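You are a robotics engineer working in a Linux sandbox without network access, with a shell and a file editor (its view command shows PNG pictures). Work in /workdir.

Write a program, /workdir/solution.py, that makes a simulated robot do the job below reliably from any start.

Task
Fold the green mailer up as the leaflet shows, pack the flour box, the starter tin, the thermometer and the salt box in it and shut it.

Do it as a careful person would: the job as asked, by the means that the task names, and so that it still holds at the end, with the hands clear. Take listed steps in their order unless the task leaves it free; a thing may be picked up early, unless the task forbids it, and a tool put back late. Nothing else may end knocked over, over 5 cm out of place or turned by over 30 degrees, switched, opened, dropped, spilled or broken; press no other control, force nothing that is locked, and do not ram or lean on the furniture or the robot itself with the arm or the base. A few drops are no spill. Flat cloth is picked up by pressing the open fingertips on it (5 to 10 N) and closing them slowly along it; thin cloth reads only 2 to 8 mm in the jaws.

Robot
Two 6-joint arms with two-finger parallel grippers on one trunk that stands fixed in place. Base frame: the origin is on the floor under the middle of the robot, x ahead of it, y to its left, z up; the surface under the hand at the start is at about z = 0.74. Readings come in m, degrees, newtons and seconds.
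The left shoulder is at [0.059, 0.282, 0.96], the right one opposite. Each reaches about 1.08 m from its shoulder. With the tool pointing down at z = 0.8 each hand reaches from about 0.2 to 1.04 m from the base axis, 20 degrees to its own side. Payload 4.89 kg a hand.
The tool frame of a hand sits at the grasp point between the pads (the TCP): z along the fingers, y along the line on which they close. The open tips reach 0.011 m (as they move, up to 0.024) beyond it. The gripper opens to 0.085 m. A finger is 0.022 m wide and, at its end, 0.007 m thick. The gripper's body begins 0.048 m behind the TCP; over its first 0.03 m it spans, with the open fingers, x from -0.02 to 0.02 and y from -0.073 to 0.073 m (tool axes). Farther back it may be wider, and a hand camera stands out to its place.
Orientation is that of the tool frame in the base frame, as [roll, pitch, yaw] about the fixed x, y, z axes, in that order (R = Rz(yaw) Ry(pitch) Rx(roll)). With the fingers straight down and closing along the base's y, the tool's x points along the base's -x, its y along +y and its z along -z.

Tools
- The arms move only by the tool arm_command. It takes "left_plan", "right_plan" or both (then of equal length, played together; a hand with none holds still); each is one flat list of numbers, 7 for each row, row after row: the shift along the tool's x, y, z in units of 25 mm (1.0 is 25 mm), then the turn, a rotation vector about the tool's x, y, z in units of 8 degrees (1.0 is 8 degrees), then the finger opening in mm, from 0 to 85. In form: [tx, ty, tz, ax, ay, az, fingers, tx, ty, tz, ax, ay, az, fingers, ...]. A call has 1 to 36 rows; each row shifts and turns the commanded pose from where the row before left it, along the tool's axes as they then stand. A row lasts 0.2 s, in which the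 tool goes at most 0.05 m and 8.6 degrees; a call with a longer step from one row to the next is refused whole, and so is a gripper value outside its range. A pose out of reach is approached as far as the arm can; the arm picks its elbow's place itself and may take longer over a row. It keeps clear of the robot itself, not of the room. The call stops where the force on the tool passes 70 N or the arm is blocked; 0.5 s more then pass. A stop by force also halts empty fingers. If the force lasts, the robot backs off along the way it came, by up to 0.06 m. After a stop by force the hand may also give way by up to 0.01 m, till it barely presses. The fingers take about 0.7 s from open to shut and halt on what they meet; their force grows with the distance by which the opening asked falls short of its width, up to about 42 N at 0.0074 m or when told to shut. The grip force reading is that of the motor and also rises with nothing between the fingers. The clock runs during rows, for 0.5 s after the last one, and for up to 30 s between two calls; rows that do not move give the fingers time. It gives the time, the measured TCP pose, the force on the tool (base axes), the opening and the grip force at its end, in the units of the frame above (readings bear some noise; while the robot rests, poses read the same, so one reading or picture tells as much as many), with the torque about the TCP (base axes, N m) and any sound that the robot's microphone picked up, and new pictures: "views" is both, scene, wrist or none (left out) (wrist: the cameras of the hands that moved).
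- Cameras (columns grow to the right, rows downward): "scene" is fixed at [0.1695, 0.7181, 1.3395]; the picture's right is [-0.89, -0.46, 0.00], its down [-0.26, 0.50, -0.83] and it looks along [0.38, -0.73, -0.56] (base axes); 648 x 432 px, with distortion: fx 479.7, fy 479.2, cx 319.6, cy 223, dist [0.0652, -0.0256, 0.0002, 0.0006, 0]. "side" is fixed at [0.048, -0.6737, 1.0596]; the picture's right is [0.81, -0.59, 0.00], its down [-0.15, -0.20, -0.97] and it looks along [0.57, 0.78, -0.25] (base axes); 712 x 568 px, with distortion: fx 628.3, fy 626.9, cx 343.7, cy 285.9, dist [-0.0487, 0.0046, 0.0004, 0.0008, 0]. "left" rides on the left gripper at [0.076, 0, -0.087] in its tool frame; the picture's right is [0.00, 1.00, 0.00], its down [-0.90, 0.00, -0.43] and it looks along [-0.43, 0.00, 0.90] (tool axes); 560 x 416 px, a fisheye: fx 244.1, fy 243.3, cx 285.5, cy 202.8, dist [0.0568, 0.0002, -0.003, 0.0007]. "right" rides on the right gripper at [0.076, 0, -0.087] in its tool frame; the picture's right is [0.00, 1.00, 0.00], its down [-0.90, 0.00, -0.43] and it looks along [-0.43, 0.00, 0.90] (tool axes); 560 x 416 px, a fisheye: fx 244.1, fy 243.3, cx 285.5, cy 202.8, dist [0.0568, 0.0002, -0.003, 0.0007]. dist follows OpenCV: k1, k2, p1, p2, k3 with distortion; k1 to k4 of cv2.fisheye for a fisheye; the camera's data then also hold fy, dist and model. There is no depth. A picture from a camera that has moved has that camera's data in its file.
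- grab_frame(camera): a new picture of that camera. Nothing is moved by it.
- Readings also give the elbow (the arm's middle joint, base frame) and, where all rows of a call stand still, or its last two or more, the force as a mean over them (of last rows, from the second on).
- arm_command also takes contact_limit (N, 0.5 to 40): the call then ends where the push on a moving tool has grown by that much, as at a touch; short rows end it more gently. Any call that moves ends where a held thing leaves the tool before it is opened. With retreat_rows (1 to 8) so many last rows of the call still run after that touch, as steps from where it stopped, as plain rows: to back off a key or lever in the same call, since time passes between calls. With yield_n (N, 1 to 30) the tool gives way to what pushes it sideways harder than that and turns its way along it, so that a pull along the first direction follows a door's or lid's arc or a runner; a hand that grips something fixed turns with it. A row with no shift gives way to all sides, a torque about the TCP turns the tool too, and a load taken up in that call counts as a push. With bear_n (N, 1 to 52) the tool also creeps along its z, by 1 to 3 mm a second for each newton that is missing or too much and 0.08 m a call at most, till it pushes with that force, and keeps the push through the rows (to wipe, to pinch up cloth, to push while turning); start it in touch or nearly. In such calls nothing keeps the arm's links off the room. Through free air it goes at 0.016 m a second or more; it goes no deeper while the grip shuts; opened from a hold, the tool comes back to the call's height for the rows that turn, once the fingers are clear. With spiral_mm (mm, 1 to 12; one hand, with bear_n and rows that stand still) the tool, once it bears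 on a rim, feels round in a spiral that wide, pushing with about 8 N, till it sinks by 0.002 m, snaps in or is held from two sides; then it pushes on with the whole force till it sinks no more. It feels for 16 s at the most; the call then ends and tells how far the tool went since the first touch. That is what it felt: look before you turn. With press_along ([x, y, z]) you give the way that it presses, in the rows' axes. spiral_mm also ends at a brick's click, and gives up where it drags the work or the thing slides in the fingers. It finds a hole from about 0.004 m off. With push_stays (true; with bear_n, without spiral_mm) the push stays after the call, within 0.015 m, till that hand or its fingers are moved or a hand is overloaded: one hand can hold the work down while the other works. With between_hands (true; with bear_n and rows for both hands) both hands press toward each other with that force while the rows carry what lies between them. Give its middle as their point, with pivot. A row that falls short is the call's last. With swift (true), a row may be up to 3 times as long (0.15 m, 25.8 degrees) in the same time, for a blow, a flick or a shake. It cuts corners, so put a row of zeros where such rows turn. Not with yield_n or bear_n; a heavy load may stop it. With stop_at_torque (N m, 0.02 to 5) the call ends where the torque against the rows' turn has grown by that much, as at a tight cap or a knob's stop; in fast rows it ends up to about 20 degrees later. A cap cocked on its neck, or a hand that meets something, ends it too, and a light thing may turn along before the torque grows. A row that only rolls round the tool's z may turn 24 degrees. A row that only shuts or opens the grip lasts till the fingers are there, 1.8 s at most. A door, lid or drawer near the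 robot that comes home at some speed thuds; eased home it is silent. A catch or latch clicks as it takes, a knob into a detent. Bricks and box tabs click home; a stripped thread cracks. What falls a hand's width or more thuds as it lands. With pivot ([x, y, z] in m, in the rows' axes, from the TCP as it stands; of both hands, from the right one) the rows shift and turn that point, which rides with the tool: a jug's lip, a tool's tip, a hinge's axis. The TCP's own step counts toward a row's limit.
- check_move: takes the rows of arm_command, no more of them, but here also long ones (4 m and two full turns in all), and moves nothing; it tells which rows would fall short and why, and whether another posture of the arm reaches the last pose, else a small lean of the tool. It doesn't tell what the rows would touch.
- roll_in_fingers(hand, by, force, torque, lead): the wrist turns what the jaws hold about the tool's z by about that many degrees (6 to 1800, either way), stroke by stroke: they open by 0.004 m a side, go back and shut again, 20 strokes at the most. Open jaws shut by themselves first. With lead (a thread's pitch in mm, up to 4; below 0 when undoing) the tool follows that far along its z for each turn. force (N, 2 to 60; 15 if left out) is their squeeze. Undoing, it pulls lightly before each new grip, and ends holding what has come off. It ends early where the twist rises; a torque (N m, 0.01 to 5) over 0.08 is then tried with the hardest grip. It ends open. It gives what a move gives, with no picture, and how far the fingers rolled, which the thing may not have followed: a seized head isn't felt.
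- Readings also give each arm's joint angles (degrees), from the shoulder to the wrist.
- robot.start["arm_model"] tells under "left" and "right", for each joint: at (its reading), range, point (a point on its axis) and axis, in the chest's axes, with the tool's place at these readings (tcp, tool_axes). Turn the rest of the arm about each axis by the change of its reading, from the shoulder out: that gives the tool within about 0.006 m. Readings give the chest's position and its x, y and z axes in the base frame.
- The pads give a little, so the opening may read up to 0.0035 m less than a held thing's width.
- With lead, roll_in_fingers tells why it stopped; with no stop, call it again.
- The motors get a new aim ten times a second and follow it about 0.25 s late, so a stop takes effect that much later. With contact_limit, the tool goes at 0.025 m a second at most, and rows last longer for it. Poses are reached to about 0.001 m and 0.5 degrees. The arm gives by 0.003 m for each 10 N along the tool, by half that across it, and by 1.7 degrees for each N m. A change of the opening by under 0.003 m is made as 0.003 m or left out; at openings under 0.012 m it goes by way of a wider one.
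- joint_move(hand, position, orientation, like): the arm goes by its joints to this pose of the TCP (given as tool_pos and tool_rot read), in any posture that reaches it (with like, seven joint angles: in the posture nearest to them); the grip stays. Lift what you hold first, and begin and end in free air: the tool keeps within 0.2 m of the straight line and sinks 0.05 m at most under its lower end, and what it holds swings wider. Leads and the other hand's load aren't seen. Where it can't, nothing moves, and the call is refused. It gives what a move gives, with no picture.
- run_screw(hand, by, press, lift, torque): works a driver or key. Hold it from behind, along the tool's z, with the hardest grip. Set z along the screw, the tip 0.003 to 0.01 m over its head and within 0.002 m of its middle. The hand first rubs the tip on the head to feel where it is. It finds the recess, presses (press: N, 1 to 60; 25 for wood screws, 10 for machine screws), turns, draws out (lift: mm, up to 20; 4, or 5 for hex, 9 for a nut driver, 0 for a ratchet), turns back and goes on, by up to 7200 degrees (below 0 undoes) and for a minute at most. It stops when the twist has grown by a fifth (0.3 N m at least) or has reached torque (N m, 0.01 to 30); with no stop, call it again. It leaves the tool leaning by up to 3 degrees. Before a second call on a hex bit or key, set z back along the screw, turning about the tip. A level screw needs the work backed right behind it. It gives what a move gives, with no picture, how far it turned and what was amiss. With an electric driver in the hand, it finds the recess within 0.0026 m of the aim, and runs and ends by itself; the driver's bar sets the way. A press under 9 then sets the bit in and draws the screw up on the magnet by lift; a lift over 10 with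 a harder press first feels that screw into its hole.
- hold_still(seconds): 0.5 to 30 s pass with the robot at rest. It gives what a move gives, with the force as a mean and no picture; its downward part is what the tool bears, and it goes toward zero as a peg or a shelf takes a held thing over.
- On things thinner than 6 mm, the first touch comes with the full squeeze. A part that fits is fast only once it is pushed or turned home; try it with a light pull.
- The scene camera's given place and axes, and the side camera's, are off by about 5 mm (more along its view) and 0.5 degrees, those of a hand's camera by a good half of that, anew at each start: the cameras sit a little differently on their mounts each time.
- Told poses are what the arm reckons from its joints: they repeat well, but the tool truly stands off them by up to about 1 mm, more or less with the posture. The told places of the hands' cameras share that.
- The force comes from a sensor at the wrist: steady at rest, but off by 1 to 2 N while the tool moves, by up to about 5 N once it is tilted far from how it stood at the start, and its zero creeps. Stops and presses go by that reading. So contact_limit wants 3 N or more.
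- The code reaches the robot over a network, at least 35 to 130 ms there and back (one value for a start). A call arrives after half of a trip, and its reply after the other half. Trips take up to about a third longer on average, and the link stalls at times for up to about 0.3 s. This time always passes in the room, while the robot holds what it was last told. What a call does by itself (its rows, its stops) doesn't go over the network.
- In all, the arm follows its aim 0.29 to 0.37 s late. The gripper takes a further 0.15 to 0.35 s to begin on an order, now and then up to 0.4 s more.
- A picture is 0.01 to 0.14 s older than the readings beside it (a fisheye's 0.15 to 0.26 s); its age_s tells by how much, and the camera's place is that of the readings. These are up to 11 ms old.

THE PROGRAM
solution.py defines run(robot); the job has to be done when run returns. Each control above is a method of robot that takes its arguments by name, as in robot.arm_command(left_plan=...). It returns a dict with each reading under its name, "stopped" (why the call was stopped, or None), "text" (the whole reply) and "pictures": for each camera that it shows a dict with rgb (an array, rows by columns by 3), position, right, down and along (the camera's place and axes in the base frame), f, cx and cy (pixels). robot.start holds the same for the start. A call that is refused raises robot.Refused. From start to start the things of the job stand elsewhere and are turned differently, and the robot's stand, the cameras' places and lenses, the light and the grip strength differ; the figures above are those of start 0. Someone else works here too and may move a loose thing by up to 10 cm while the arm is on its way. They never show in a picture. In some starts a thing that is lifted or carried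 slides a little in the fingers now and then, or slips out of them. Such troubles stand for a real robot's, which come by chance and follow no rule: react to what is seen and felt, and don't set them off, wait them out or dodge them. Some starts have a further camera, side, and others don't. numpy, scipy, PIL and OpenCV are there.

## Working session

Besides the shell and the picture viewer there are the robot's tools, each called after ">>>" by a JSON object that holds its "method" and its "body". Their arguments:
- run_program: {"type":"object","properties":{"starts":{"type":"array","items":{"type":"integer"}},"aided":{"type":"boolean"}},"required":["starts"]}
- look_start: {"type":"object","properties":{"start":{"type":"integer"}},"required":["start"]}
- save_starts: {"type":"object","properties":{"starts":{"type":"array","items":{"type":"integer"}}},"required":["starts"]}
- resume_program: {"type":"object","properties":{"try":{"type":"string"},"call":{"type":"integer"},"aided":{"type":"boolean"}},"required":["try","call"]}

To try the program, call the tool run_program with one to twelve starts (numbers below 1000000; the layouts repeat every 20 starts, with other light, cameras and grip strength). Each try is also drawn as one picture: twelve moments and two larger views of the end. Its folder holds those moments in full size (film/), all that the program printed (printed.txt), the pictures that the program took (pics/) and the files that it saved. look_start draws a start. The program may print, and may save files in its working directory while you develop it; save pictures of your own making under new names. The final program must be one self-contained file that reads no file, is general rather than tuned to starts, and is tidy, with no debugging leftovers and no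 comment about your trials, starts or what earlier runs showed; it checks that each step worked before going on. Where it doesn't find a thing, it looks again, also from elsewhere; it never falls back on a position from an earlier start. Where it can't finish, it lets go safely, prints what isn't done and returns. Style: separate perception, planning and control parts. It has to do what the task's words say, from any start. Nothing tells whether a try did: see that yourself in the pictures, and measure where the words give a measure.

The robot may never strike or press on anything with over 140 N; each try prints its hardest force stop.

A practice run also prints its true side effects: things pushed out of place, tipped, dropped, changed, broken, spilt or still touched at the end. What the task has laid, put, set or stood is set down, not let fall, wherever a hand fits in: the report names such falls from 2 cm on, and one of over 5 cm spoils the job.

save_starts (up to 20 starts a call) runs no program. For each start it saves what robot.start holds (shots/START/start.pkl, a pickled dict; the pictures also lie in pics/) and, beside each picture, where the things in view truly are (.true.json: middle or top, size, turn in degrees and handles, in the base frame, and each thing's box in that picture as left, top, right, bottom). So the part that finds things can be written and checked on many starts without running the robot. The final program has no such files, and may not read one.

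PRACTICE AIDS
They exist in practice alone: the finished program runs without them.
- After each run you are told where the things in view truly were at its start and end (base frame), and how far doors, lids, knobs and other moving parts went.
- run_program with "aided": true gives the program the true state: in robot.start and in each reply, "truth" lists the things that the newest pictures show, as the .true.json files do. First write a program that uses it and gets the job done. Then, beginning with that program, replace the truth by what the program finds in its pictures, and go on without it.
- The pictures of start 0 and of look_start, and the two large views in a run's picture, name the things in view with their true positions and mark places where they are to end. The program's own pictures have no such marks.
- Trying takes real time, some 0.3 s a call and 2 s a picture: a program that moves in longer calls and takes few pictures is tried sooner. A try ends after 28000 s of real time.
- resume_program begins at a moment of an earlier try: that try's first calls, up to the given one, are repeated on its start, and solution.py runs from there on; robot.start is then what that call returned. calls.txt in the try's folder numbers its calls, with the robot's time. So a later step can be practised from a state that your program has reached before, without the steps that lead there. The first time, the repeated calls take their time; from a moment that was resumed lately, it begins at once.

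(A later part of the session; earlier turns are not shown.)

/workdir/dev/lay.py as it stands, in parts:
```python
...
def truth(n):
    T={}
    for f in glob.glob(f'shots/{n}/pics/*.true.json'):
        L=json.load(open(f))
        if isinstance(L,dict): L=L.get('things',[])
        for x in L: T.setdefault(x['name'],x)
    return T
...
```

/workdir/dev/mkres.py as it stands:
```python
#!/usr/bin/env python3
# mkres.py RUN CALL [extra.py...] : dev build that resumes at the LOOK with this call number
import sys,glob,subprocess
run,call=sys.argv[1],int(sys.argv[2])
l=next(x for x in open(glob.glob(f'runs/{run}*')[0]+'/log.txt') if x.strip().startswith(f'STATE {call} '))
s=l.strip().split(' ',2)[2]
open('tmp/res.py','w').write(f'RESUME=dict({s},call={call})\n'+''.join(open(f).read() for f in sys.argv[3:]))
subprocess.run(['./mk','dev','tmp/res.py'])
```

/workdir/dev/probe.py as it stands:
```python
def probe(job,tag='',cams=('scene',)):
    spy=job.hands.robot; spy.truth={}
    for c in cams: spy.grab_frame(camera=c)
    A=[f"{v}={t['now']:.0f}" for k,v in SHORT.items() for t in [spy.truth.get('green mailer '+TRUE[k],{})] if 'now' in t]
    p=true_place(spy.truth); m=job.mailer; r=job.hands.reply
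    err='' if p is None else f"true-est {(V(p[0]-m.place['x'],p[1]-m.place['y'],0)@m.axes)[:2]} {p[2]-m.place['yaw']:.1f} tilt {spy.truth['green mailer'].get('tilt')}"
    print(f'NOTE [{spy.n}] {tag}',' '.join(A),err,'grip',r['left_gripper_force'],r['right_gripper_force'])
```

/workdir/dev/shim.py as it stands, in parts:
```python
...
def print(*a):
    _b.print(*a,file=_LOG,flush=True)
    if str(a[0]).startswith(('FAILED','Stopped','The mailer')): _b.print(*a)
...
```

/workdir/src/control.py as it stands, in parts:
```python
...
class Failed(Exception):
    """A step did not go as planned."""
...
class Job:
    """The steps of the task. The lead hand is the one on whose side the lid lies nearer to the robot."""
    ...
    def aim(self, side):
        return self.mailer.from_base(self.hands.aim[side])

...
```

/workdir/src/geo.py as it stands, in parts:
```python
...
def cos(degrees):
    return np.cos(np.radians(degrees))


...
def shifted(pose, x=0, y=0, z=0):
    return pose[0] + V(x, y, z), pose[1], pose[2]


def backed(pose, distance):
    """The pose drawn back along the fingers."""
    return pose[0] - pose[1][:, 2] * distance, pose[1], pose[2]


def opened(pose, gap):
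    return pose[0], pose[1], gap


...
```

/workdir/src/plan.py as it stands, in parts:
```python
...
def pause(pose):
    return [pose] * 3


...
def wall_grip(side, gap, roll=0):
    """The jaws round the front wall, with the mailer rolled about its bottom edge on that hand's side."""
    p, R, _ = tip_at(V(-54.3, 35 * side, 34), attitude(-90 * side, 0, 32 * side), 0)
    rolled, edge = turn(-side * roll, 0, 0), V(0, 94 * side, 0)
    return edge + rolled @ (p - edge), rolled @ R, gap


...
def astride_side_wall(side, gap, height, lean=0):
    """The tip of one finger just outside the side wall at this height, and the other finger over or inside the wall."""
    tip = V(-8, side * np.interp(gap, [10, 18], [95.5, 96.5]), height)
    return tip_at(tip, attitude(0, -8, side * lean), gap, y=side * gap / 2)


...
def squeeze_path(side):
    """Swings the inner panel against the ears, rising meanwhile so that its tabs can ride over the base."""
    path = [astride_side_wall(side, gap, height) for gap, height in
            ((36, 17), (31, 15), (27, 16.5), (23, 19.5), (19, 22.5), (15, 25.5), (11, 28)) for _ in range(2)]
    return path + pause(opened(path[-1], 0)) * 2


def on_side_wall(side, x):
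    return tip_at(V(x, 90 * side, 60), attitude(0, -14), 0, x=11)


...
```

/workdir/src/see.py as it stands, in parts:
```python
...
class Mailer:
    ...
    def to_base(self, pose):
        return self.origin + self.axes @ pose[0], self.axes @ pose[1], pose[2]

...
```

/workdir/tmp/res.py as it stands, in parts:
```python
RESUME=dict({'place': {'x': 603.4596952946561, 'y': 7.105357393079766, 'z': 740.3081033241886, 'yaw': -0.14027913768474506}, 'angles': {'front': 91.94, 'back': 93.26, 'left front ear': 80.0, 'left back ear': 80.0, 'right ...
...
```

```bash
cd /workdir && cat > tmp/p1.py <<'E'
RESUME['call']=179
_go=Job.go
def go(job,side,*poses,**o):
    r=_go(job,side,*poses,**o)
    probe(job,'',('scene','right'))
    return r
Job.go=go
def build(job):
    side=1
    job.hands.aim[1]=job.mailer.to_base(squeeze_path(1)[-1]); job.hands.aim[-1]=job.mailer.to_base(wall_grip(-1,0))
    job.pinching={1,-1}
    probe(job,'start',('scene','right','left'))
    shut = job.aim(side)
    job.go(side, shifted(shut, z=-18), step=2)
    job.go(side, shifted(shut, z=-10), *pause(opened(shifted(shut, z=-10), 30)))
    job.pinching.remove(side)
    job.go(side, backed(opened(shut, 30), 60), *pause(shifted(on_side_wall(side, -7), z=20)) * 2)
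    for x in (-7,):
        top = on_side_wall(side, x)
        job.go(side, shifted(top, z=6))
        job.go(side, shifted(top, z=-16), *pause(shifted(top, z=-16)), step=2)
        job.go(side,  shifted(top, z=6), step=2)
    raise Failed('end')
Job.build=build
Job.give_up=lambda job:None
def init2(job,robot,_i=Job.__init__):
    _i(job,robot); job.find_mailer=lambda:None
Job.__init__=init2
E
python3 dev/mkres.py 058_start131 167 dev/probe.py tmp/p1.py
```

```text
(no output)
```

>>> {"method": "resume_program", "body": {"try": "058_start131", "call": 179, "aided": true}}

```text
start 131: the program ran to its end; ended at 423 s after 21 calls; force stops 0; side effects: starter kit front is still touched; picture: runs/060_start131/film.png
truly, at the start (base frame, m): green mailer middle [0.54, 0.008, 0.741], turned -71.0 degrees; flour box middle [0.486, 0.314, 0.748], turned -147.0 degrees; green mailer inside top [0.543, 0.009, 0.743], turned -71.0 degrees; starter tin middle [0.385, 0.254, 0.749], turned -99.0 degrees; thermometer middle [0.487, -0.36, 0.748], turned 47.0 degrees; salt box middle [0.688, -0.338, 0.748], turned 123.0 degrees; green mailer right inner wall middle [0.599, -0.169, 0.741], turned to 0.0 degrees (shut 90.0, open 0.0); green mailer right wall top middle [0.589, -0.139, 0.741], turned to 0.0 degrees (shut 90.0, open 0.0); green mailer right front ear middle [0.499, -0.126, 0.741], turned to -0.0 degrees (shut 90.0, open 0.0); green mailer right outer wall middle [0.579, -0.108, 0.741], turned to -0.0 degrees (shut 90.0, open 0.0); letter o block middle [0.572, -0.515, 0.753], turned -170.0 degrees; green mailer left inner wall middle [0.48, 0.185, 0.741], turned to 0.0 degrees (shut 90.0, open 0.0); letter h block middle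 [0.502, -0.525, 0.753], turned -87.0 degrees; green mailer left back ear middle [0.581, 0.142, 0.741], turned to 0.0 degrees (shut 90.0, open 0.0); green mailer left wall top middle [0.49, 0.155, 0.741], turned to 0.0 degrees (shut 90.0, open 0.0); green mailer right back ear middle [0.653, -0.073, 0.741], turned to 0.0 degrees (shut 90.0, open 0.0)
truly, at the end (base frame, m): green mailer middle [0.604, 0.006, 0.742], turned -90.0 degrees; flour box middle [0.486, 0.314, 0.748], turned -147.0 degrees; green mailer inside top [0.608, 0.006, 0.743], turned -90.0 degrees; starter tin middle [0.385, 0.254, 0.749], turned -99.0 degrees; thermometer middle [0.487, -0.36, 0.748], turned 47.0 degrees; salt box middle [0.688, -0.338, 0.748], turned 123.0 degrees; green mailer left wall top middle [0.604, 0.096, 0.8], turned to 87.9 degrees (shut 90.0, open 0.0); green mailer front wall middle [0.55, 0.006, 0.771], turned to 89.8 degrees (shut 90.0, open 0.0); green mailer right front ear middle [0.573, -0.087, 0.769], turned to 82.2 degrees (shut 90.0, open 0.0); green mailer left inner wall middle [0.604, 0.092, 0.772], turned to 91.4 degrees (shut 90.0, open 0.0); green mailer left outer wall middle [0.604, 0.099, 0.771], turned to 89.5 degrees (shut 90.0, open 0.0); green mailer left lid wing middle [0.658, 0.108, 0.853], turned to 1.2 degrees (shut 90.0, open 0.0); green mailer left front ear middle [0.574, 0.096, 0.77], turned to 89.5 degrees (shut 90.0, open 0.0); green mailer left back ear middle [0.635, 0.096, 0.77], turned to 89.5 degrees (shut 90.0, open 0.0); green mailer right back ear middle [0.634, -0.086, 0.769], turned to 85.2 degrees (shut 90.0, open 0.0); green mailer right outer wall middle [0.603, -0.117, 0.742], turned to 0.8 degrees (shut 90.0, open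 0.0)
truly, parts that move: green mailer right inner wall turns from 90 (shut) to 0 (open) degrees: 0 at the start, 0 to 0.6 on the way, 0.6 at the end; green mailer right wall top turns from 90 (shut) to 0 (open) degrees: 0 at the start, -0.7 to 0.1 on the way, 0.1 at the end; green mailer right front ear turns from 90 (shut) to 0 (open) degrees: -0 at the start, -0 to 82.4 on the way, 82.2 at the end; green mailer right outer wall turns from 90 (shut) to 0 (open) degrees: -0 at the start, -0 to 14 on the way, 0.8 at the end; green mailer left inner wall turns from 90 (shut) to 0 (open) degrees: 0 at the start, 0 to 110.2 on the way, 91.4 at the end; green mailer left back ear turns from 90 (shut) to 0 (open) degrees: 0 at the start, 0 to 90 on the way, 89.5 at the end; green mailer left wall top turns from 90 (shut) to 0 (open) degrees: 0 at the start, 0 to 98.2 on the way, 87.9 at the end; green mailer right back ear turns from 90 (shut) to 0 (open) degrees: 0 at the start, 0 to 85.4 on the way, 85.2 at the end
Stopped: end. Not done: fold it up, pack it, shut it.
```

```bash
cd /workdir && ./nt 060 'XX' | cut -c1-260
```

```text
[182] start F=92 lfe=90 lbe=90 lo=90 lt=70 li=110 lw=1 rfe=82 rbe=85 ro=1 true-est [0.6 1.2] 0.2 tilt 3 | 
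[185] F=91 lfe=90 lbe=90 lo=90 lt=70 li=110 lw=1 rfe=82 rbe=85 ro=1 true-est [ 0.4 -0.4] -0.1 tilt 1 | l [-12. 89.2 43.6] F[-1.8 -4.5 20.3] g9.1
[188] F=90 lfe=90 lbe=90 lo=90 lt=75 li=104 lw=1 rfe=82 rbe=85 ro=1 true-est [ 0.4 -1.4] -0.1 tilt 0 | l [-12.3 90.6 42.8] F[ 0.4 -1. 0.9] g30.0
[191] F=90 lfe=90 lbe=90 lo=90 lt=76 li=103 lw=1 rfe=82 rbe=85 ro=1 true-est [ 0.4 -1.4] -0.1 tilt 0 | l [ -3.3 90.4 106.8] F[ 0.1 -0.5 1.3] g0.0
[194] F=90 lfe=90 lbe=90 lo=90 lt=76 li=103 lw=1 rfe=82 rbe=85 ro=1 true-est [ 0.4 -1.4] -0.1 tilt 0 | l [-3.4 90.3 92.7] F[ 0.3 -0.4 1.8] g0.0
[195] ['heard: click, click']
[197] F=90 lfe=90 lbe=90 lo=90 lt=89 li=91 lw=1 rfe=82 rbe=85 ro=1 true-est [ 0.4 -1.7] -0.1 tilt 0 | l [-3.5 89.4 85.9] F[-7.5 0.6 33.9] g0.0
[200] F=90 lfe=90 lbe=90 lo=90 lt=88 li=91 lw=1 rfe=82 rbe=85 ro=1 true-est [ 0.4 -1.4] -0.1 tilt 0 | l [-3.5 90. 92.7] F[-0.4 -0.7 1.5] g0.0
Stopped: end. Not done: fold it up, pack it, shut it.
```

```bash
cd /workdir && cat > tmp/p1.py <<'E'
def build(job):
    probe(job,'start',('scene','right','left'))
    raise Failed('end')
Job.build=build
Job.give_up=lambda job:None
def init2(job,robot,_i=Job.__init__):
    _i(job,robot); job.find_mailer=lambda:None
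Job.__init__=init2
E
python3 dev/mkres.py 058_start131 167 dev/probe.py tmp/p1.py
```

```text
(no output)
```

>>> {"method": "resume_program", "body": {"try": "058_start131", "call": 181, "aided": true}}

```text
start 131: the program ran to its end; ended at 412 s after 3 calls; force stops 0; side effects: starter kit front is still touched; picture: runs/061_start131/film.png
truly, at the start (base frame, m): green mailer middle [0.54, 0.008, 0.741], turned -71.0 degrees; flour box middle [0.486, 0.314, 0.748], turned -147.0 degrees; green mailer inside top [0.543, 0.009, 0.743], turned -71.0 degrees; starter tin middle [0.385, 0.254, 0.749], turned -99.0 degrees; thermometer middle [0.487, -0.36, 0.748], turned 47.0 degrees; salt box middle [0.688, -0.338, 0.748], turned 123.0 degrees; green mailer right inner wall middle [0.599, -0.169, 0.741], turned to 0.0 degrees (shut 90.0, open 0.0); green mailer right wall top middle [0.589, -0.139, 0.741], turned to 0.0 degrees (shut 90.0, open 0.0); green mailer right front ear middle [0.499, -0.126, 0.741], turned to -0.0 degrees (shut 90.0, open 0.0); green mailer right outer wall middle [0.579, -0.108, 0.741], turned to -0.0 degrees (shut 90.0, open 0.0); letter o block middle [0.572, -0.515, 0.753], turned -170.0 degrees; green mailer left inner wall middle [0.48, 0.185, 0.741], turned to 0.0 degrees (shut 90.0, open 0.0); letter h block middle [0.502, -0.525, 0.753], turned -87.0 degrees; green mailer left back ear middle [0.581, 0.142, 0.741], turned to 0.0 degrees (shut 90.0, open 0.0); green mailer left wall top middle [0.49, 0.155, 0.741], turned to 0.0 degrees (shut 90.0, open 0.0); green mailer right back ear middle [0.653, -0.073, 0.741], turned to 0.0 degrees (shut 90.0, open 0.0)
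truly, at the end (base frame, m): green mailer middle [0.603, 0.006, 0.743], turned -90.0 degrees; flour box middle [0.486, 0.314, 0.748], turned -147.0 degrees; green mailer inside top [0.607, 0.006, 0.744], turned -90.0 degrees; starter tin middle [0.385, 0.254, 0.749], turned -99.0 degrees; thermometer middle [0.487, -0.36, 0.748], turned 47.0 degrees; salt box middle [0.688, -0.338, 0.748], turned 123.0 degrees; green mailer left inner wall middle [0.603, 0.091, 0.775], turned to 106.9 degrees (shut 90.0, open 0.0); green mailer left outer wall middle [0.603, 0.099, 0.772], turned to 89.7 degrees (shut 90.0, open 0.0); green mailer left front ear middle [0.574, 0.096, 0.77], turned to 89.5 degrees (shut 90.0, open 0.0); green mailer left wall top middle [0.603, 0.096, 0.802], turned to 69.7 degrees (shut 90.0, open 0.0); green mailer left back ear middle [0.634, 0.096, 0.771], turned to 89.5 degrees (shut 90.0, open 0.0); green mailer front wall middle [0.55, 0.006, 0.771], turned to 91.0 degrees (shut 90.0, open 0.0); green mailer right front ear middle [0.573, -0.087, 0.769], turned to 82.2 degrees (shut 90.0, open 0.0); green mailer left lid wing middle [0.656, 0.108, 0.855], turned to 1.2 degrees (shut 90.0, open 0.0); green mailer right back ear middle [0.633, -0.086, 0.771], turned to 85.2 degrees (shut 90.0, open 0.0); green mailer right outer wall middle [0.603, -0.117, 0.743], turned to 0.8 degrees (shut 90.0, open 0.0)
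truly, parts that move: green mailer right inner wall turns from 90 (shut) to 0 (open) degrees: 0 at the start, 0 to 0 on the way, 0 at the end; green mailer right wall top turns from 90 (shut) to 0 (open) degrees: 0 at the start, 0 to 0 on the way, 0 at the end; green mailer right front ear turns from 90 (shut) to 0 (open) degrees: -0 at the start, -0 to 82.2 on the way, 82.2 at the end; green mailer right outer wall turns from 90 (shut) to 0 (open) degrees: -0 at the start, -0 to 0.8 on the way, 0.8 at the end; green mailer left inner wall turns from 90 (shut) to 0 (open) degrees: 0 at the start, 0 to 110.2 on the way, 106.9 at the end; green mailer left back ear turns from 90 (shut) to 0 (open) degrees: 0 at the start, 0 to 89.5 on the way, 89.5 at the end; green mailer left wall top turns from 90 (shut) to 0 (open) degrees: 0 at the start, 0 to 70.4 on the way, 69.7 at the end; green mailer right back ear turns from 90 (shut) to 0 (open) degrees: 0 at the start, 0 to 85.2 on the way, 85.2 at the end
Stopped: end. Not done: fold it up, pack it, shut it.
```

>>> {"method": "resume_program", "body": {"try": "058_start131", "call": 183, "aided": true}}

```text
start 131: the program ran to its end; ended at 416 s after 3 calls; force stops 0; side effects: starter kit front is still touched; picture: runs/062_start131/film.png
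truly, at the start (base frame, m): green mailer middle [0.54, 0.008, 0.741], turned -71.0 degrees; flour box middle [0.486, 0.314, 0.748], turned -147.0 degrees; green mailer inside top [0.543, 0.009, 0.743], turned -71.0 degrees; starter tin middle [0.385, 0.254, 0.749], turned -99.0 degrees; thermometer middle [0.487, -0.36, 0.748], turned 47.0 degrees; salt box middle [0.688, -0.338, 0.748], turned 123.0 degrees; green mailer right inner wall middle [0.599, -0.169, 0.741], turned to 0.0 degrees (shut 90.0, open 0.0); green mailer right wall top middle [0.589, -0.139, 0.741], turned to 0.0 degrees (shut 90.0, open 0.0); green mailer right front ear middle [0.499, -0.126, 0.741], turned to -0.0 degrees (shut 90.0, open 0.0); green mailer right outer wall middle [0.579, -0.108, 0.741], turned to -0.0 degrees (shut 90.0, open 0.0); letter o block middle [0.572, -0.515, 0.753], turned -170.0 degrees; green mailer left inner wall middle [0.48, 0.185, 0.741], turned to 0.0 degrees (shut 90.0, open 0.0); letter h block middle [0.502, -0.525, 0.753], turned -87.0 degrees; green mailer left back ear middle [0.581, 0.142, 0.741], turned to 0.0 degrees (shut 90.0, open 0.0); green mailer left wall top middle [0.49, 0.155, 0.741], turned to 0.0 degrees (shut 90.0, open 0.0); green mailer right back ear middle [0.653, -0.073, 0.741], turned to 0.0 degrees (shut 90.0, open 0.0)
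truly, at the end (base frame, m): green mailer middle [0.604, 0.006, 0.742], turned -90.0 degrees; flour box middle [0.486, 0.314, 0.748], turned -147.0 degrees; green mailer inside top [0.608, 0.006, 0.743], turned -90.0 degrees; starter tin middle [0.385, 0.254, 0.749], turned -99.0 degrees; thermometer middle [0.487, -0.36, 0.748], turned 47.0 degrees; salt box middle [0.688, -0.338, 0.748], turned 123.0 degrees; green mailer left wall top middle [0.604, 0.096, 0.801], turned to 69.7 degrees (shut 90.0, open 0.0); green mailer front wall middle [0.55, 0.006, 0.771], turned to 89.9 degrees (shut 90.0, open 0.0); green mailer right front ear middle [0.573, -0.087, 0.769], turned to 82.2 degrees (shut 90.0, open 0.0); green mailer left inner wall middle [0.604, 0.091, 0.774], turned to 106.7 degrees (shut 90.0, open 0.0); green mailer left lid wing middle [0.658, 0.108, 0.853], turned to 1.2 degrees (shut 90.0, open 0.0); green mailer left outer wall middle [0.604, 0.099, 0.771], turned to 89.7 degrees (shut 90.0, open 0.0); green mailer left front ear middle [0.574, 0.096, 0.77], turned to 89.5 degrees (shut 90.0, open 0.0); green mailer left back ear middle [0.635, 0.096, 0.77], turned to 89.5 degrees (shut 90.0, open 0.0); green mailer right back ear middle [0.634, -0.086, 0.769], turned to 85.2 degrees (shut 90.0, open 0.0); green mailer right outer wall middle [0.603, -0.117, 0.742], turned to 0.8 degrees (shut 90.0, open 0.0)
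truly, parts that move: green mailer right inner wall turns from 90 (shut) to 0 (open) degrees: 0 at the start, 0 to 0 on the way, 0 at the end; green mailer right wall top turns from 90 (shut) to 0 (open) degrees: 0 at the start, 0 to 0 on the way, 0 at the end; green mailer right front ear turns from 90 (shut) to 0 (open) degrees: -0 at the start, -0 to 82.2 on the way, 82.2 at the end; green mailer right outer wall turns from 90 (shut) to 0 (open) degrees: -0 at the start, -0 to 0.8 on the way, 0.8 at the end; green mailer left inner wall turns from 90 (shut) to 0 (open) degrees: 0 at the start, 0 to 110.2 on the way, 106.7 at the end; green mailer left back ear turns from 90 (shut) to 0 (open) degrees: 0 at the start, 0 to 89.5 on the way, 89.5 at the end; green mailer left wall top turns from 90 (shut) to 0 (open) degrees: 0 at the start, 0 to 70.4 on the way, 69.7 at the end; green mailer right back ear turns from 90 (shut) to 0 (open) degrees: 0 at the start, 0 to 85.2 on the way, 85.2 at the end
Stopped: end. Not done: fold it up, pack it, shut it.
```

```bash
cd /workdir && ./nt 061 'XX' | cut -c1-260;./nt 062 'XX' | cut -c1-260
```

```text
[170] start F=91 B=90 L=1 lfe=90 lbe=90 lo=90 lt=70 li=107 lw=1 rfe=82 rbe=85 ro=1 true-est [-0.1 -1.5] -0.1 tilt 1 | 
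Stopped: end. Not done: fold it up, pack it, shut it.
[170] start F=90 B=90 L=1 lfe=90 lbe=90 lo=90 lt=70 li=107 lw=1 rfe=82 rbe=85 ro=1 true-est [ 0.3 -1.5] -0.1 tilt 0 | 
Stopped: end. Not done: fold it up, pack it, shut it.
```

```bash
cd /workdir && grep -n "shut, z\|shut = " -r old dev/*.py | grep -v "^old/src_05" | head -20; grep -h "heard" runs/05[0-8]*/log.txt | sed 's/.*\[.heard/heard/' | sort | uniq -c
cat > tmp/p1.py <<'E'
RESUME['call']=180
_go=Job.go
def go(job,side,*poses,**o):
    r=_go(job,side,*poses,**o)
    probe(job,'',('scene','right'))
    return r
Job.go=go
def build(job):
    side=1
    shut=squeeze_path(1)[-1]
    job.hands.aim[1]=job.mailer.to_base(shifted(shut,z=-18)); job.hands.aim[-1]=job.mailer.to_base(wall_grip(-1,0))
    job.pinching={1,-1}
    job.go(side, *pause(opened(shifted(shut, z=-18), 30)))
    job.pinching.remove(side)
    job.go(side, backed(opened(shut, 30), 60), *pause(shifted(on_side_wall(side, -7), z=20)) * 2)
    for x in (-7,):
        top = on_side_wall(side, x)
        job.go(side, shifted(top, z=6))
        job.go(side, shifted(top, z=-16), *pause(shifted(top, z=-16)), step=2)
        job.go(side,  shifted(top, z=6), step=2)
    raise Failed('end')
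Job.build=build
Job.give_up=lambda job:None
def init2(job,robot,_i=Job.__init__):
    _i(job,robot); job.find_mailer=lambda:None
Job.__init__=init2
E
python3 dev/mkres.py 058_start131 167 dev/probe.py tmp/p1.py
```

```text
old/src_044/control.py:357:        shut = self.aim(side)
old/src_044/control.py:358:        self.go(side, shifted(shut, z=-18), step=2)
old/src_044/control.py:359:        self.go(side, shifted(shut, z=-10), *pause(opened(shifted(shut, z=-10), 30)))
dev/x1.py:24:    shut = self.aim(side)
dev/x1.py:25:    self.go(side, shifted(shut, z=-18), step=2); probe(self,f'down')
dev/x1.py:26:    self.go(side, shifted(shut, z=-10), *pause(opened(shifted(shut, z=-10), 30)))
     47 heard: click, click'] 
```

>>> {"method": "resume_program", "body": {"try": "058_start131", "call": 180, "aided": true}}

```text
start 131: the program ran to its end; ended at 423 s after 15 calls; force stops 0; side effects: starter kit front is still touched; picture: runs/063_start131/film.png
truly, at the start (base frame, m): green mailer middle [0.54, 0.008, 0.741], turned -71.0 degrees; flour box middle [0.486, 0.314, 0.748], turned -147.0 degrees; green mailer inside top [0.543, 0.009, 0.743], turned -71.0 degrees; starter tin middle [0.385, 0.254, 0.749], turned -99.0 degrees; thermometer middle [0.487, -0.36, 0.748], turned 47.0 degrees; salt box middle [0.688, -0.338, 0.748], turned 123.0 degrees; green mailer right inner wall middle [0.599, -0.169, 0.741], turned to 0.0 degrees (shut 90.0, open 0.0); green mailer right wall top middle [0.589, -0.139, 0.741], turned to 0.0 degrees (shut 90.0, open 0.0); green mailer right front ear middle [0.499, -0.126, 0.741], turned to -0.0 degrees (shut 90.0, open 0.0); green mailer right outer wall middle [0.579, -0.108, 0.741], turned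 to -0.0 degrees (shut 90.0, open 0.0); letter o block middle [0.572, -0.515, 0.753], turned -170.0 degrees; green mailer left inner wall middle [0.48, 0.185, 0.741], turned to 0.0 degrees (shut 90.0, open 0.0); letter h block middle [0.502, -0.525, 0.753], turned -87.0 degrees; green mailer left back ear middle [0.581, 0.142, 0.741], turned to 0.0 degrees (shut 90.0, open 0.0); green mailer left wall top middle [0.49, 0.155, 0.741], turned to 0.0 degrees (shut 90.0, open 0.0); green mailer right back ear middle [0.653, -0.073, 0.741], turned to 0.0 degrees (shut 90.0, open 0.0)
truly, at the end (base frame, m): green mailer middle [0.604, 0.006, 0.742], turned -90.0 degrees; flour box middle [0.486, 0.314, 0.748], turned -147.0 degrees; green mailer inside top [0.608, 0.006, 0.744], turned -90.0 degrees; starter tin middle [0.385, 0.254, 0.749], turned -99.0 degrees; thermometer middle [0.487, -0.36, 0.748], turned 47.0 degrees; salt box middle [0.688, -0.338, 0.748], turned 123.0 degrees; green mailer left inner wall middle [0.604, 0.107, 0.799], turned to 63.8 degrees (shut 90.0, open 0.0); green mailer front wall middle [0.549, 0.006, 0.771], turned to 89.9 degrees (shut 90.0, open 0.0); green mailer left wall top middle [0.604, 0.135, 0.79], turned to 54.6 degrees (shut 90.0, open 0.0); green mailer right front ear middle [0.572, -0.087, 0.769], turned to 82.2 degrees (shut 90.0, open 0.0); green mailer left lid wing middle [0.658, 0.108, 0.854], turned to 1.2 degrees (shut 90.0, open 0.0); green mailer left front ear middle [0.574, 0.097, 0.77], turned to 86.2 degrees (shut 90.0, open 0.0); green mailer left outer wall middle [0.604, 0.118, 0.765], turned to 49.6 degrees (shut 90.0, open 0.0); green mailer left back ear middle [0.635, 0.097, 0.77], turned to 85.9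 degrees (shut 90.0, open 0.0); green mailer right back ear middle [0.634, -0.087, 0.769], turned to 85.2 degrees (shut 90.0, open 0.0); green mailer right outer wall middle [0.603, -0.117, 0.742], turned to 0.8 degrees (shut 90.0, open 0.0)
truly, parts that move: green mailer right inner wall turns from 90 (shut) to 0 (open) degrees: 0 at the start, 0 to 0 on the way, 0 at the end; green mailer right wall top turns from 90 (shut) to 0 (open) degrees: 0 at the start, 0 to 0 on the way, 0 at the end; green mailer right front ear turns from 90 (shut) to 0 (open) degrees: -0 at the start, -0 to 82.2 on the way, 82.2 at the end; green mailer right outer wall turns from 90 (shut) to 0 (open) degrees: -0 at the start, -0 to 0.8 on the way, 0.8 at the end; green mailer left inner wall turns from 90 (shut) to 0 (open) degrees: 0 at the start, 0 to 110.2 on the way, 63.8 at the end; green mailer left back ear turns from 90 (shut) to 0 (open) degrees: 0 at the start, 0 to 86.7 on the way, 85.9 at the end; green mailer left wall top turns from 90 (shut) to 0 (open) degrees: 0 at the start, 0 to 70.7 on the way, 54.6 at the end; green mailer right back ear turns from 90 (shut) to 0 (open) degrees: 0 at the start, 0 to 85.2 on the way, 85.2 at the end
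Stopped: end. Not done: fold it up, pack it, shut it.
```

```bash
cd /workdir && ./nt 063 'XX' | cut -c1-260
```

```text
[183] F=90 B=90 L=1 lo=89 lt=71 li=95 lw=1 rfe=82 rbe=85 ro=1 true-est [-0.3 -1.1] -0.0 tilt 0 | l [-12.2 88.9 44.1] F[ 0.2 -2. 1.7] g30.0
[186] F=90 L=1 lfe=86 lbe=86 lo=50 lt=53 li=64 lw=1 rfe=82 rbe=85 ro=1 true-est [ 0.4 -1.1] -0.0 tilt 0 | l [ -2.8 90.3 106.7] F[-0.9 -0.4 1.6] g0.0
[189] F=90 lfe=86 lbe=86 lo=50 lt=53 li=64 lw=1 rfe=82 rbe=85 ro=1 true-est [ 0.4 -1.4] -0.1 tilt 0 | l [-3.2 90.4 92.5] F[-0.2 -0.8 1.7] g0.0
[192] F=90 lfe=87 lbe=87 lo=50 lt=56 li=65 lw=1 rfe=82 rbe=85 ro=1 true-est [ 0.4 -1.7] -0.1 tilt 0 | l [-3.2 90.2 85.1] F[-6.7 2.4 32.5] g0.0
[195] F=90 lfe=86 lbe=86 lo=50 lt=55 li=64 lw=1 rfe=82 rbe=85 ro=1 true-est [ 0.4 -1.4] -0.1 tilt 0 | l [-3.3 90.3 92.6] F[-0.1 -1.3 1.1] g0.0
Stopped: end. Not done: fold it up, pack it, shut it.
```

```bash
cd /workdir && cat > tmp/p1.py <<'E'
RESUME['call']=180
_go=Job.go
def go(job,side,*poses,**o):
    r=_go(job,side,*poses,**o)
    probe(job,'',('scene','right'))
    return r
Job.go=go
def build(job):
    side=1
    shut=squeeze_path(1)[-1]
    job.hands.aim[1]=job.mailer.to_base(shifted(shut,z=-18)); job.hands.aim[-1]=job.mailer.to_base(wall_grip(-1,0))
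    job.pinching={1,-1}
    job.go(side, *pause(shifted(shut, 0, 5*side, -10)))
    job.go(side, *pause(opened(shifted(shut, 0, 5*side, -10),13)))
    job.go(side, opened(shifted(shut, 0, 5*side, -20),13),step=2)
    job.go(side, opened(shifted(shut, 0, 0, -20),13),step=2)
    job.go(side, *pause(opened(shifted(shut, z=-20), 30)))
    job.pinching.remove(side)
    job.go(side, backed(opened(shut, 30), 60), *pause(shifted(on_side_wall(side, -7), z=20)) * 2)
    for x in (-7,):
        top = on_side_wall(side, x)
        job.go(side, shifted(top, z=6))
        job.go(side, shifted(top, z=-16), *pause(shifted(top, z=-16)), shifted(top, z=6), step=2)
    raise Failed('end')
Job.build=build
Job.give_up=lambda job:None
def init2(job,robot,_i=Job.__init__):
    _i(job,robot); job.find_mailer=lambda:None
Job.__init__=init2
E
python3 dev/mkres.py 058_start131 167 dev/probe.py tmp/p1.py
```

```text
(no output)
```

>>> {"method": "resume_program", "body": {"try": "058_start131", "call": 180, "aided": true}}

```text
start 131: the program ran to its end; ended at 430 s after 24 calls; force stops 0; side effects: starter kit front is still touched; picture: runs/064_start131/film.png
truly, at the start (base frame, m): green mailer middle [0.54, 0.008, 0.741], turned -71.0 degrees; flour box middle [0.486, 0.314, 0.748], turned -147.0 degrees; green mailer inside top [0.543, 0.009, 0.743], turned -71.0 degrees; starter tin middle [0.385, 0.254, 0.749], turned -99.0 degrees; thermometer middle [0.487, -0.36, 0.748], turned 47.0 degrees; salt box middle [0.688, -0.338, 0.748], turned 123.0 degrees; green mailer right inner wall middle [0.599, -0.169, 0.741], turned to 0.0 degrees (shut 90.0, open 0.0); green mailer right wall top middle [0.589, -0.139, 0.741], turned to 0.0 degrees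 (shut 90.0, open 0.0); green mailer right front ear middle [0.499, -0.126, 0.741], turned to -0.0 degrees (shut 90.0, open 0.0); green mailer right outer wall middle [0.579, -0.108, 0.741], turned to -0.0 degrees (shut 90.0, open 0.0); letter o block middle [0.572, -0.515, 0.753], turned -170.0 degrees; green mailer left inner wall middle [0.48, 0.185, 0.741], turned to 0.0 degrees (shut 90.0, open 0.0); letter h block middle [0.502, -0.525, 0.753], turned -87.0 degrees; green mailer left back ear middle [0.581, 0.142, 0.741], turned to 0.0 degrees (shut 90.0, open 0.0); green mailer left wall top middle [0.49, 0.155, 0.741], turned to 0.0 degrees (shut 90.0, open 0.0); green mailer right back ear middle [0.653, -0.073, 0.741], turned to 0.0 degrees (shut 90.0, open 0.0)
truly, at the end (base frame, m): green mailer middle [0.604, 0.006, 0.742], turned -90.0 degrees; flour box middle [0.486, 0.314, 0.748], turned -147.0 degrees; green mailer inside top [0.608, 0.005, 0.743], turned -90.0 degrees; starter tin middle [0.385, 0.254, 0.749], turned -99.0 degrees; thermometer middle [0.487, -0.36, 0.748], turned 47.0 degrees; salt box middle [0.688, -0.338, 0.748], turned 123.0 degrees; green mailer left wall top middle [0.604, 0.096, 0.801], turned to 69.8 degrees (shut 90.0, open 0.0); green mailer front wall middle [0.55, 0.006, 0.771], turned to 89.8 degrees (shut 90.0, open 0.0); green mailer right front ear middle [0.573, -0.087, 0.77], turned to 82.2 degrees (shut 90.0, open 0.0); green mailer left inner wall middle [0.604, 0.092, 0.773], turned to 107.9 degrees (shut 90.0, open 0.0); green mailer left outer wall middle [0.604, 0.099, 0.771], turned to 89.8 degrees (shut 90.0, open 0.0); green mailer left lid wing middle [0.658, 0.109, 0.853], turned to 1.2 degrees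 (shut 90.0, open 0.0); green mailer left back ear middle [0.635, 0.096, 0.769], turned to 89.5 degrees (shut 90.0, open 0.0); green mailer right back ear middle [0.634, -0.086, 0.77], turned to 85.2 degrees (shut 90.0, open 0.0); green mailer right outer wall middle [0.603, -0.117, 0.742], turned to 0.8 degrees (shut 90.0, open 0.0); green mailer lid middle [0.658, 0.005, 0.852], turned to 0.9 degrees (shut 90.0, open 0.0)
truly, parts that move: green mailer right inner wall turns from 90 (shut) to 0 (open) degrees: 0 at the start, 0 to 0 on the way, 0 at the end; green mailer right wall top turns from 90 (shut) to 0 (open) degrees: 0 at the start, 0 to 0 on the way, 0 at the end; green mailer right front ear turns from 90 (shut) to 0 (open) degrees: -0 at the start, -0 to 82.2 on the way, 82.2 at the end; green mailer right outer wall turns from 90 (shut) to 0 (open) degrees: -0 at the start, -0 to 0.8 on the way, 0.8 at the end; green mailer left inner wall turns from 90 (shut) to 0 (open) degrees: 0 at the start, 0 to 110.2 on the way, 107.9 at the end; green mailer left back ear turns from 90 (shut) to 0 (open) degrees: 0 at the start, 0 to 89.5 on the way, 89.5 at the end; green mailer left wall top turns from 90 (shut) to 0 (open) degrees: 0 at the start, 0 to 70.5 on the way, 69.8 at the end; green mailer right back ear turns from 90 (shut) to 0 (open) degrees: 0 at the start, 0 to 85.2 on the way, 85.2 at the end
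Stopped: end. Not done: fold it up, pack it, shut it.
```

```bash
cd /workdir && ./nt 064 'B|L|lw|r[a-z]+' | cut -c1-260
```

```text
[183] F=91 lbe=90 lo=90 lt=70 li=110 true-est [0.3 2.1] 0.3 tilt 2 | l [-12.9 92.1 44.2] F[ -1.4 -14. 3.1] g9.1
[186] F=91 lbe=90 lo=90 lt=70 li=104 true-est [-0.5 0.1] 0.1 tilt 1 | l [-13.5 88.3 45. ] F[ 0. -4.8 1.2] g13.7
[189] F=90 lbe=90 lo=90 lt=70 li=108 true-est [0.3 1.3] 0.4 tilt 0 | l [-11.8 92.3 36.8] F[ -0.4 -10.8 9.2] g14.4
[192] F=90 lbe=90 lo=90 lt=70 li=109 true-est [-0.3 -0.1] 0.3 tilt 0 | l [-12.1 89.9 33.4] F[ 0.3 -3.7 3. ] g13.2
[195] F=90 lbe=90 lo=90 lt=70 li=109 true-est [ 0.3 -1.5] -0.1 tilt 0 | l [-12.8 90.3 32.2] F[ 0.2 -1.1 0.5] g30.5
[198] F=90 lbe=90 lo=90 lt=70 li=108 true-est [ 0.4 -1.4] -0.1 tilt 0 | l [ -3. 90.3 106.2] F[ 0. -0.9 1.6] g0.0
[201] F=90 lbe=90 lo=90 lt=70 li=108 true-est [ 0.4 -1.4] -0.1 tilt 0 | l [-3.2 90.3 92.3] F[-0.3 -1.3 1.1] g0.0
[204] F=90 lbe=90 lo=90 lt=70 li=108 true-est [ 0.4 -1.4] -0.1 tilt 0 | l [-3.4 90.1 92.3] F[-0.2 -0.7 1.6] g0.0
Stopped: end. Not done: fold it up, pack it, shut it.
```

```bash
cd /workdir && cat > tmp/p1.py <<'E'
RESUME['call']=178
_go=Job.go
def probe(job,tag='',cams=('scene','right')):
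    spy=job.hands.robot; spy.truth={}
    for c in cams: spy.grab_frame(camera=c)
    a=[spy.truth.get('green mailer left '+k,{}).get('now',np.nan) for k in ('outer wall','wall top','inner wall')]
    tab=94+57.2*cos(a[0])+7.5*cos(a[0]+a[1])+57*cos(sum(a))-1.5
    print(f'NOTE [{spy.n}]',a,f"tab {tab:.1f} tilt {spy.truth['green mailer'].get('tilt')} gf {job.hands.reply['left_gripper_force']}")
def go(job,side,*poses,**o):
    r=_go(job,side,*poses,**o)
    probe(job)
    return r
Job.go=go
def build(job):
    side=1
    job.hands.aim[1]=job.mailer.to_base(astride_side_wall(1,42,22)); job.hands.aim[-1]=job.mailer.to_base(wall_grip(-1,0))
    job.pinching={1,-1}
    path=squeeze_path(1)[:-6]
    shut=opened(path[-1],8)
    job.go(side, *path)
    job.go(side, *pause(shut)*2)
    job.go(side, shifted(shut, z=-10),step=2)
    job.go(side, shifted(shut, z=-20),step=2)
    job.go(side, *pause(opened(shifted(shut, z=-20), 30)))
    job.pinching.remove(side)
    job.go(side, backed(opened(shut, 30), 60), *pause(shifted(on_side_wall(side, -7), z=20)) * 2)
    for x in (-7,):
        top = on_side_wall(side, x)
        job.go(side, shifted(top, z=6))
        job.go(side, shifted(top, z=-16), *pause(shifted(top, z=-16)), shifted(top, z=6), step=2)
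    raise Failed('end')
Job.build=build
Job.give_up=lambda job:None
def init2(job,robot,_i=Job.__init__):
    _i(job,robot); job.find_mailer=lambda:None
Job.__init__=init2
E
python3 dev/mkres.py 058_start131 167 dev/probe.py tmp/p1.py
```

```text
(no output)
```

>>> {"method": "resume_program", "body": {"try": "058_start131", "call": 178, "aided": true}}

```text
start 131: the program ran to its end; ended at 424 s after 24 calls; force stops 0; side effects: starter kit front is still touched; picture: runs/065_start131/film.png
truly, at the start (base frame, m): green mailer middle [0.54, 0.008, 0.741], turned -71.0 degrees; flour box middle [0.486, 0.314, 0.748], turned -147.0 degrees; green mailer inside top [0.543, 0.009, 0.743], turned -71.0 degrees; starter tin middle [0.385, 0.254, 0.749], turned -99.0 degrees; thermometer middle [0.487, -0.36, 0.748], turned 47.0 degrees; salt box middle [0.688, -0.338, 0.748], turned 123.0 degrees; green mailer right inner wall middle [0.599, -0.169, 0.741], turned to 0.0 degrees (shut 90.0, open 0.0); green mailer right wall top middle [0.589, -0.139, 0.741], turned to 0.0 degrees (shut 90.0, open 0.0); green mailer right front ear middle [0.499, -0.126, 0.741], turned to -0.0 degrees (shut 90.0, open 0.0); green mailer right outer wall middle [0.579, -0.108, 0.741], turned to -0.0 degrees (shut 90.0, open 0.0); letter o block middle [0.572, -0.515, 0.753], turned -170.0 degrees; green mailer left inner wall middle [0.48, 0.185, 0.741], turned to 0.0 degrees (shut 90.0, open 0.0); letter h block middle [0.502, -0.525, 0.753], turned -87.0 degrees; green mailer left back ear middle [0.581, 0.142, 0.741], turned to 0.0 degrees (shut 90.0, open 0.0); green mailer left wall top middle [0.49, 0.155, 0.741], turned to 0.0 degrees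 (shut 90.0, open 0.0); green mailer right back ear middle [0.653, -0.073, 0.741], turned to 0.0 degrees (shut 90.0, open 0.0)
truly, at the end (base frame, m): green mailer middle [0.603, 0.006, 0.742], turned -90.0 degrees; flour box middle [0.486, 0.314, 0.748], turned -147.0 degrees; green mailer inside top [0.607, 0.006, 0.743], turned -90.0 degrees; starter tin middle [0.385, 0.254, 0.749], turned -99.0 degrees; thermometer middle [0.487, -0.36, 0.748], turned 47.0 degrees; salt box middle [0.688, -0.338, 0.748], turned 123.0 degrees; green mailer left wall top middle [0.604, 0.096, 0.8], turned to 87.7 degrees (shut 90.0, open 0.0); green mailer front wall middle [0.549, 0.006, 0.771], turned to 89.8 degrees (shut 90.0, open 0.0); green mailer right front ear middle [0.572, -0.087, 0.769], turned to 82.2 degrees (shut 90.0, open 0.0); green mailer left inner wall middle [0.604, 0.092, 0.772], turned to 91.6 degrees (shut 90.0, open 0.0); green mailer left lid wing middle [0.658, 0.109, 0.853], turned to 1.2 degrees (shut 90.0, open 0.0); green mailer left outer wall middle [0.604, 0.099, 0.771], turned to 89.5 degrees (shut 90.0, open 0.0); green mailer left front ear middle [0.573, 0.096, 0.77], turned to 89.5 degrees (shut 90.0, open 0.0); green mailer left back ear middle [0.634, 0.096, 0.77], turned to 89.5 degrees (shut 90.0, open 0.0); green mailer right back ear middle [0.634, -0.086, 0.769], turned to 85.2 degrees (shut 90.0, open 0.0); green mailer right outer wall middle [0.603, -0.117, 0.742], turned to 0.8 degrees (shut 90.0, open 0.0)
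truly, parts that move: green mailer right inner wall turns from 90 (shut) to 0 (open) degrees: 0 at the start, 0 to 0.6 on the way, 0.6 at the end; green mailer right wall top turns from 90 (shut) to 0 (open) degrees: 0 at the start, -0.7 to 0.1 on the way, 0.1 at the end; green mailer right front ear turns from 90 (shut) to 0 (open) degrees: -0 at the start, -0 to 82.4 on the way, 82.2 at the end; green mailer right outer wall turns from 90 (shut) to 0 (open) degrees: -0 at the start, -0 to 14 on the way, 0.8 at the end; green mailer left inner wall turns from 90 (shut) to 0 (open) degrees: 0 at the start, 0 to 110.9 on the way, 91.6 at the end; green mailer left back ear turns from 90 (shut) to 0 (open) degrees: 0 at the start, 0 to 89.5 on the way, 89.5 at the end; green mailer left wall top turns from 90 (shut) to 0 (open) degrees: 0 at the start, 0 to 98.2 on the way, 87.7 at the end; green mailer right back ear turns from 90 (shut) to 0 (open) degrees: 0 at the start, 0 to 85.4 on the way, 85.2 at the end
Stopped: end. Not done: fold it up, pack it, shut it.
```

```bash
cd /workdir && ./nt 065 'B|L|lw|r[a-z]+' | cut -c1-260
```

```text
[181] [89.7, 69.6, 106.7] tab 81.8 tilt 3 gf 3.9 | l [-12.9 89.7 50.7] F[ 0.1 -5.5 -4.4] g12.0
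[184] [90.0, 69.2, 110.8] tab 85.5 tilt 3 gf 5.9 | l [-12.9 90. 50.7] F[ 0.4 -5.1 -3.7] g9.6
[187] [90.0, 69.1, 110.9] tab 85.5 tilt 1 gf 5.2 | l [-12.4 89.4 45. ] F[-1.5 -5.1 4.9] g9.1
[188] ['heard: click, click']
[190] [89.7, 80.6, 99.7] tab 85.4 tilt 0 gf 6.3 | l [-11.1 89.3 37.5] F[-0.6 -4.9 10.6] g9.1
[193] [89.6, 80.6, 98.6] tab 84.3 tilt 0 gf 0.0 | l [-11.2 89. 37.4] F[-0.1 -0.6 1.4] g30.0
[196] [89.6, 80.6, 98.6] tab 84.3 tilt 0 gf 35.1 | l [ -3. 90.6 106.7] F[-0.6 -0.5 1.2] g0.0
[199] [89.6, 80.6, 98.6] tab 84.3 tilt 0 gf 34.2 | l [-2.9 90.4 92.4] F[-0.3 -1.2 1.2] g0.0
[202] [89.5, 87.7, 91.6] tab 84.3 tilt 0 gf 34.8 | l [-3.3 90.2 92.6] F[-0.3 -1.2 0.6] g0.0
Stopped: end. Not done: fold it up, pack it, shut it.
```

```bash
cd /workdir && grep -v STATE runs/065_start131/log.txt | cut -c1-220 | sed -n 1,16p;  grep -v STATE runs/064_start131/log.txt | cut -c1-220 | sed -n 1,12p
```

```text
     [179] l [-12.9  89.7  50.7] F[ 0.1 -5.5 -4.4] g12.0
NOTE [181] [89.7, 69.6, 106.7] tab 81.8 tilt 3 gf 3.9
     [182] l [-12.9  90.   50.7] F[ 0.4 -5.1 -3.7] g9.6
NOTE [184] [90.0, 69.2, 110.8] tab 85.5 tilt 3 gf 5.9
     [185] l [-12.4  89.4  45. ] F[-1.5 -5.1  4.9] g9.1
NOTE [187] [90.0, 69.1, 110.9] tab 85.5 tilt 1 gf 5.2
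   [188] ['heard: click, click'] 
     [188] l [-11.1  89.3  37.5] F[-0.6 -4.9 10.6] g9.1
NOTE [190] [89.7, 80.6, 99.7] tab 85.4 tilt 0 gf 6.3
     [191] l [-11.2  89.   37.4] F[-0.1 -0.6  1.4] g30.0
NOTE [193] [89.6, 80.6, 98.6] tab 84.3 tilt 0 gf 0.0
     [194] l [ -3.   90.6 106.7] F[-0.6 -0.5  1.2] g0.0
NOTE [196] [89.6, 80.6, 98.6] tab 84.3 tilt 0 gf 35.1
     [197] l [-2.9 90.4 92.4] F[-0.3 -1.2  1.2] g0.0
NOTE [199] [89.6, 80.6, 98.6] tab 84.3 tilt 0 gf 34.2
     [200] l [-3.3 90.2 92.6] F[-0.3 -1.2  0.6] g0.0
     [181] l [-12.9  92.1  44.2] F[ -1.4 -14.    3.1] g9.1
NOTE [183]  F=91 B=90 L=1 lbe=90 lo=90 lt=70 li=110 lw=1 rfe=82 rbe=85 ro=1 true-est [0.3 2.1] 0.3 tilt 2 grip 43.9 39.3
     [184] l [-13.5  88.3  45. ] F[ 0.  -4.8  1.2] g13.7
NOTE [186]  F=91 B=90 L=1 lbe=90 lo=90 lt=70 li=104 lw=1 rfe=82 rbe=85 ro=1 true-est [-0.5  0.1] 0.1 tilt 1 grip 2.1 38.9
     [187] l [-11.8  92.3  36.8] F[ -0.4 -10.8   9.2] g14.4
NOTE [189]  F=90 B=89 L=1 lbe=90 lo=90 lt=70 li=108 lw=1 rfe=82 rbe=85 ro=1 true-est [0.3 1.3] 0.4 tilt 0 grip 5.3 38.9
     [190] l [-12.1  89.9  33.4] F[ 0.3 -3.7  3. ] g13.2
NOTE [192]  F=90 B=89 lbe=90 lo=90 lt=70 li=109 lw=1 rfe=82 rbe=85 ro=1 true-est [-0.3 -0.1] 0.3 tilt 0 grip 1.5 39.1
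     [193] l [-12.8  90.3  32.2] F[ 0.2 -1.1  0.5] g30.5
NOTE [195]  F=90 B=89 lbe=90 lo=90 lt=70 li=109 lw=1 rfe=82 rbe=85 ro=1 true-est [ 0.3 -1.5] -0.1 tilt 0 grip 0.2 38.7
     [196] l [ -3.   90.3 106.2] F[ 0.  -0.9  1.6] g0.0
NOTE [198]  F=90 L=1 lbe=90 lo=90 lt=70 li=108 lw=1 rfe=82 rbe=85 ro=1 true-est [ 0.4 -1.4] -0.1 tilt 0 grip 31.7 39.3
```

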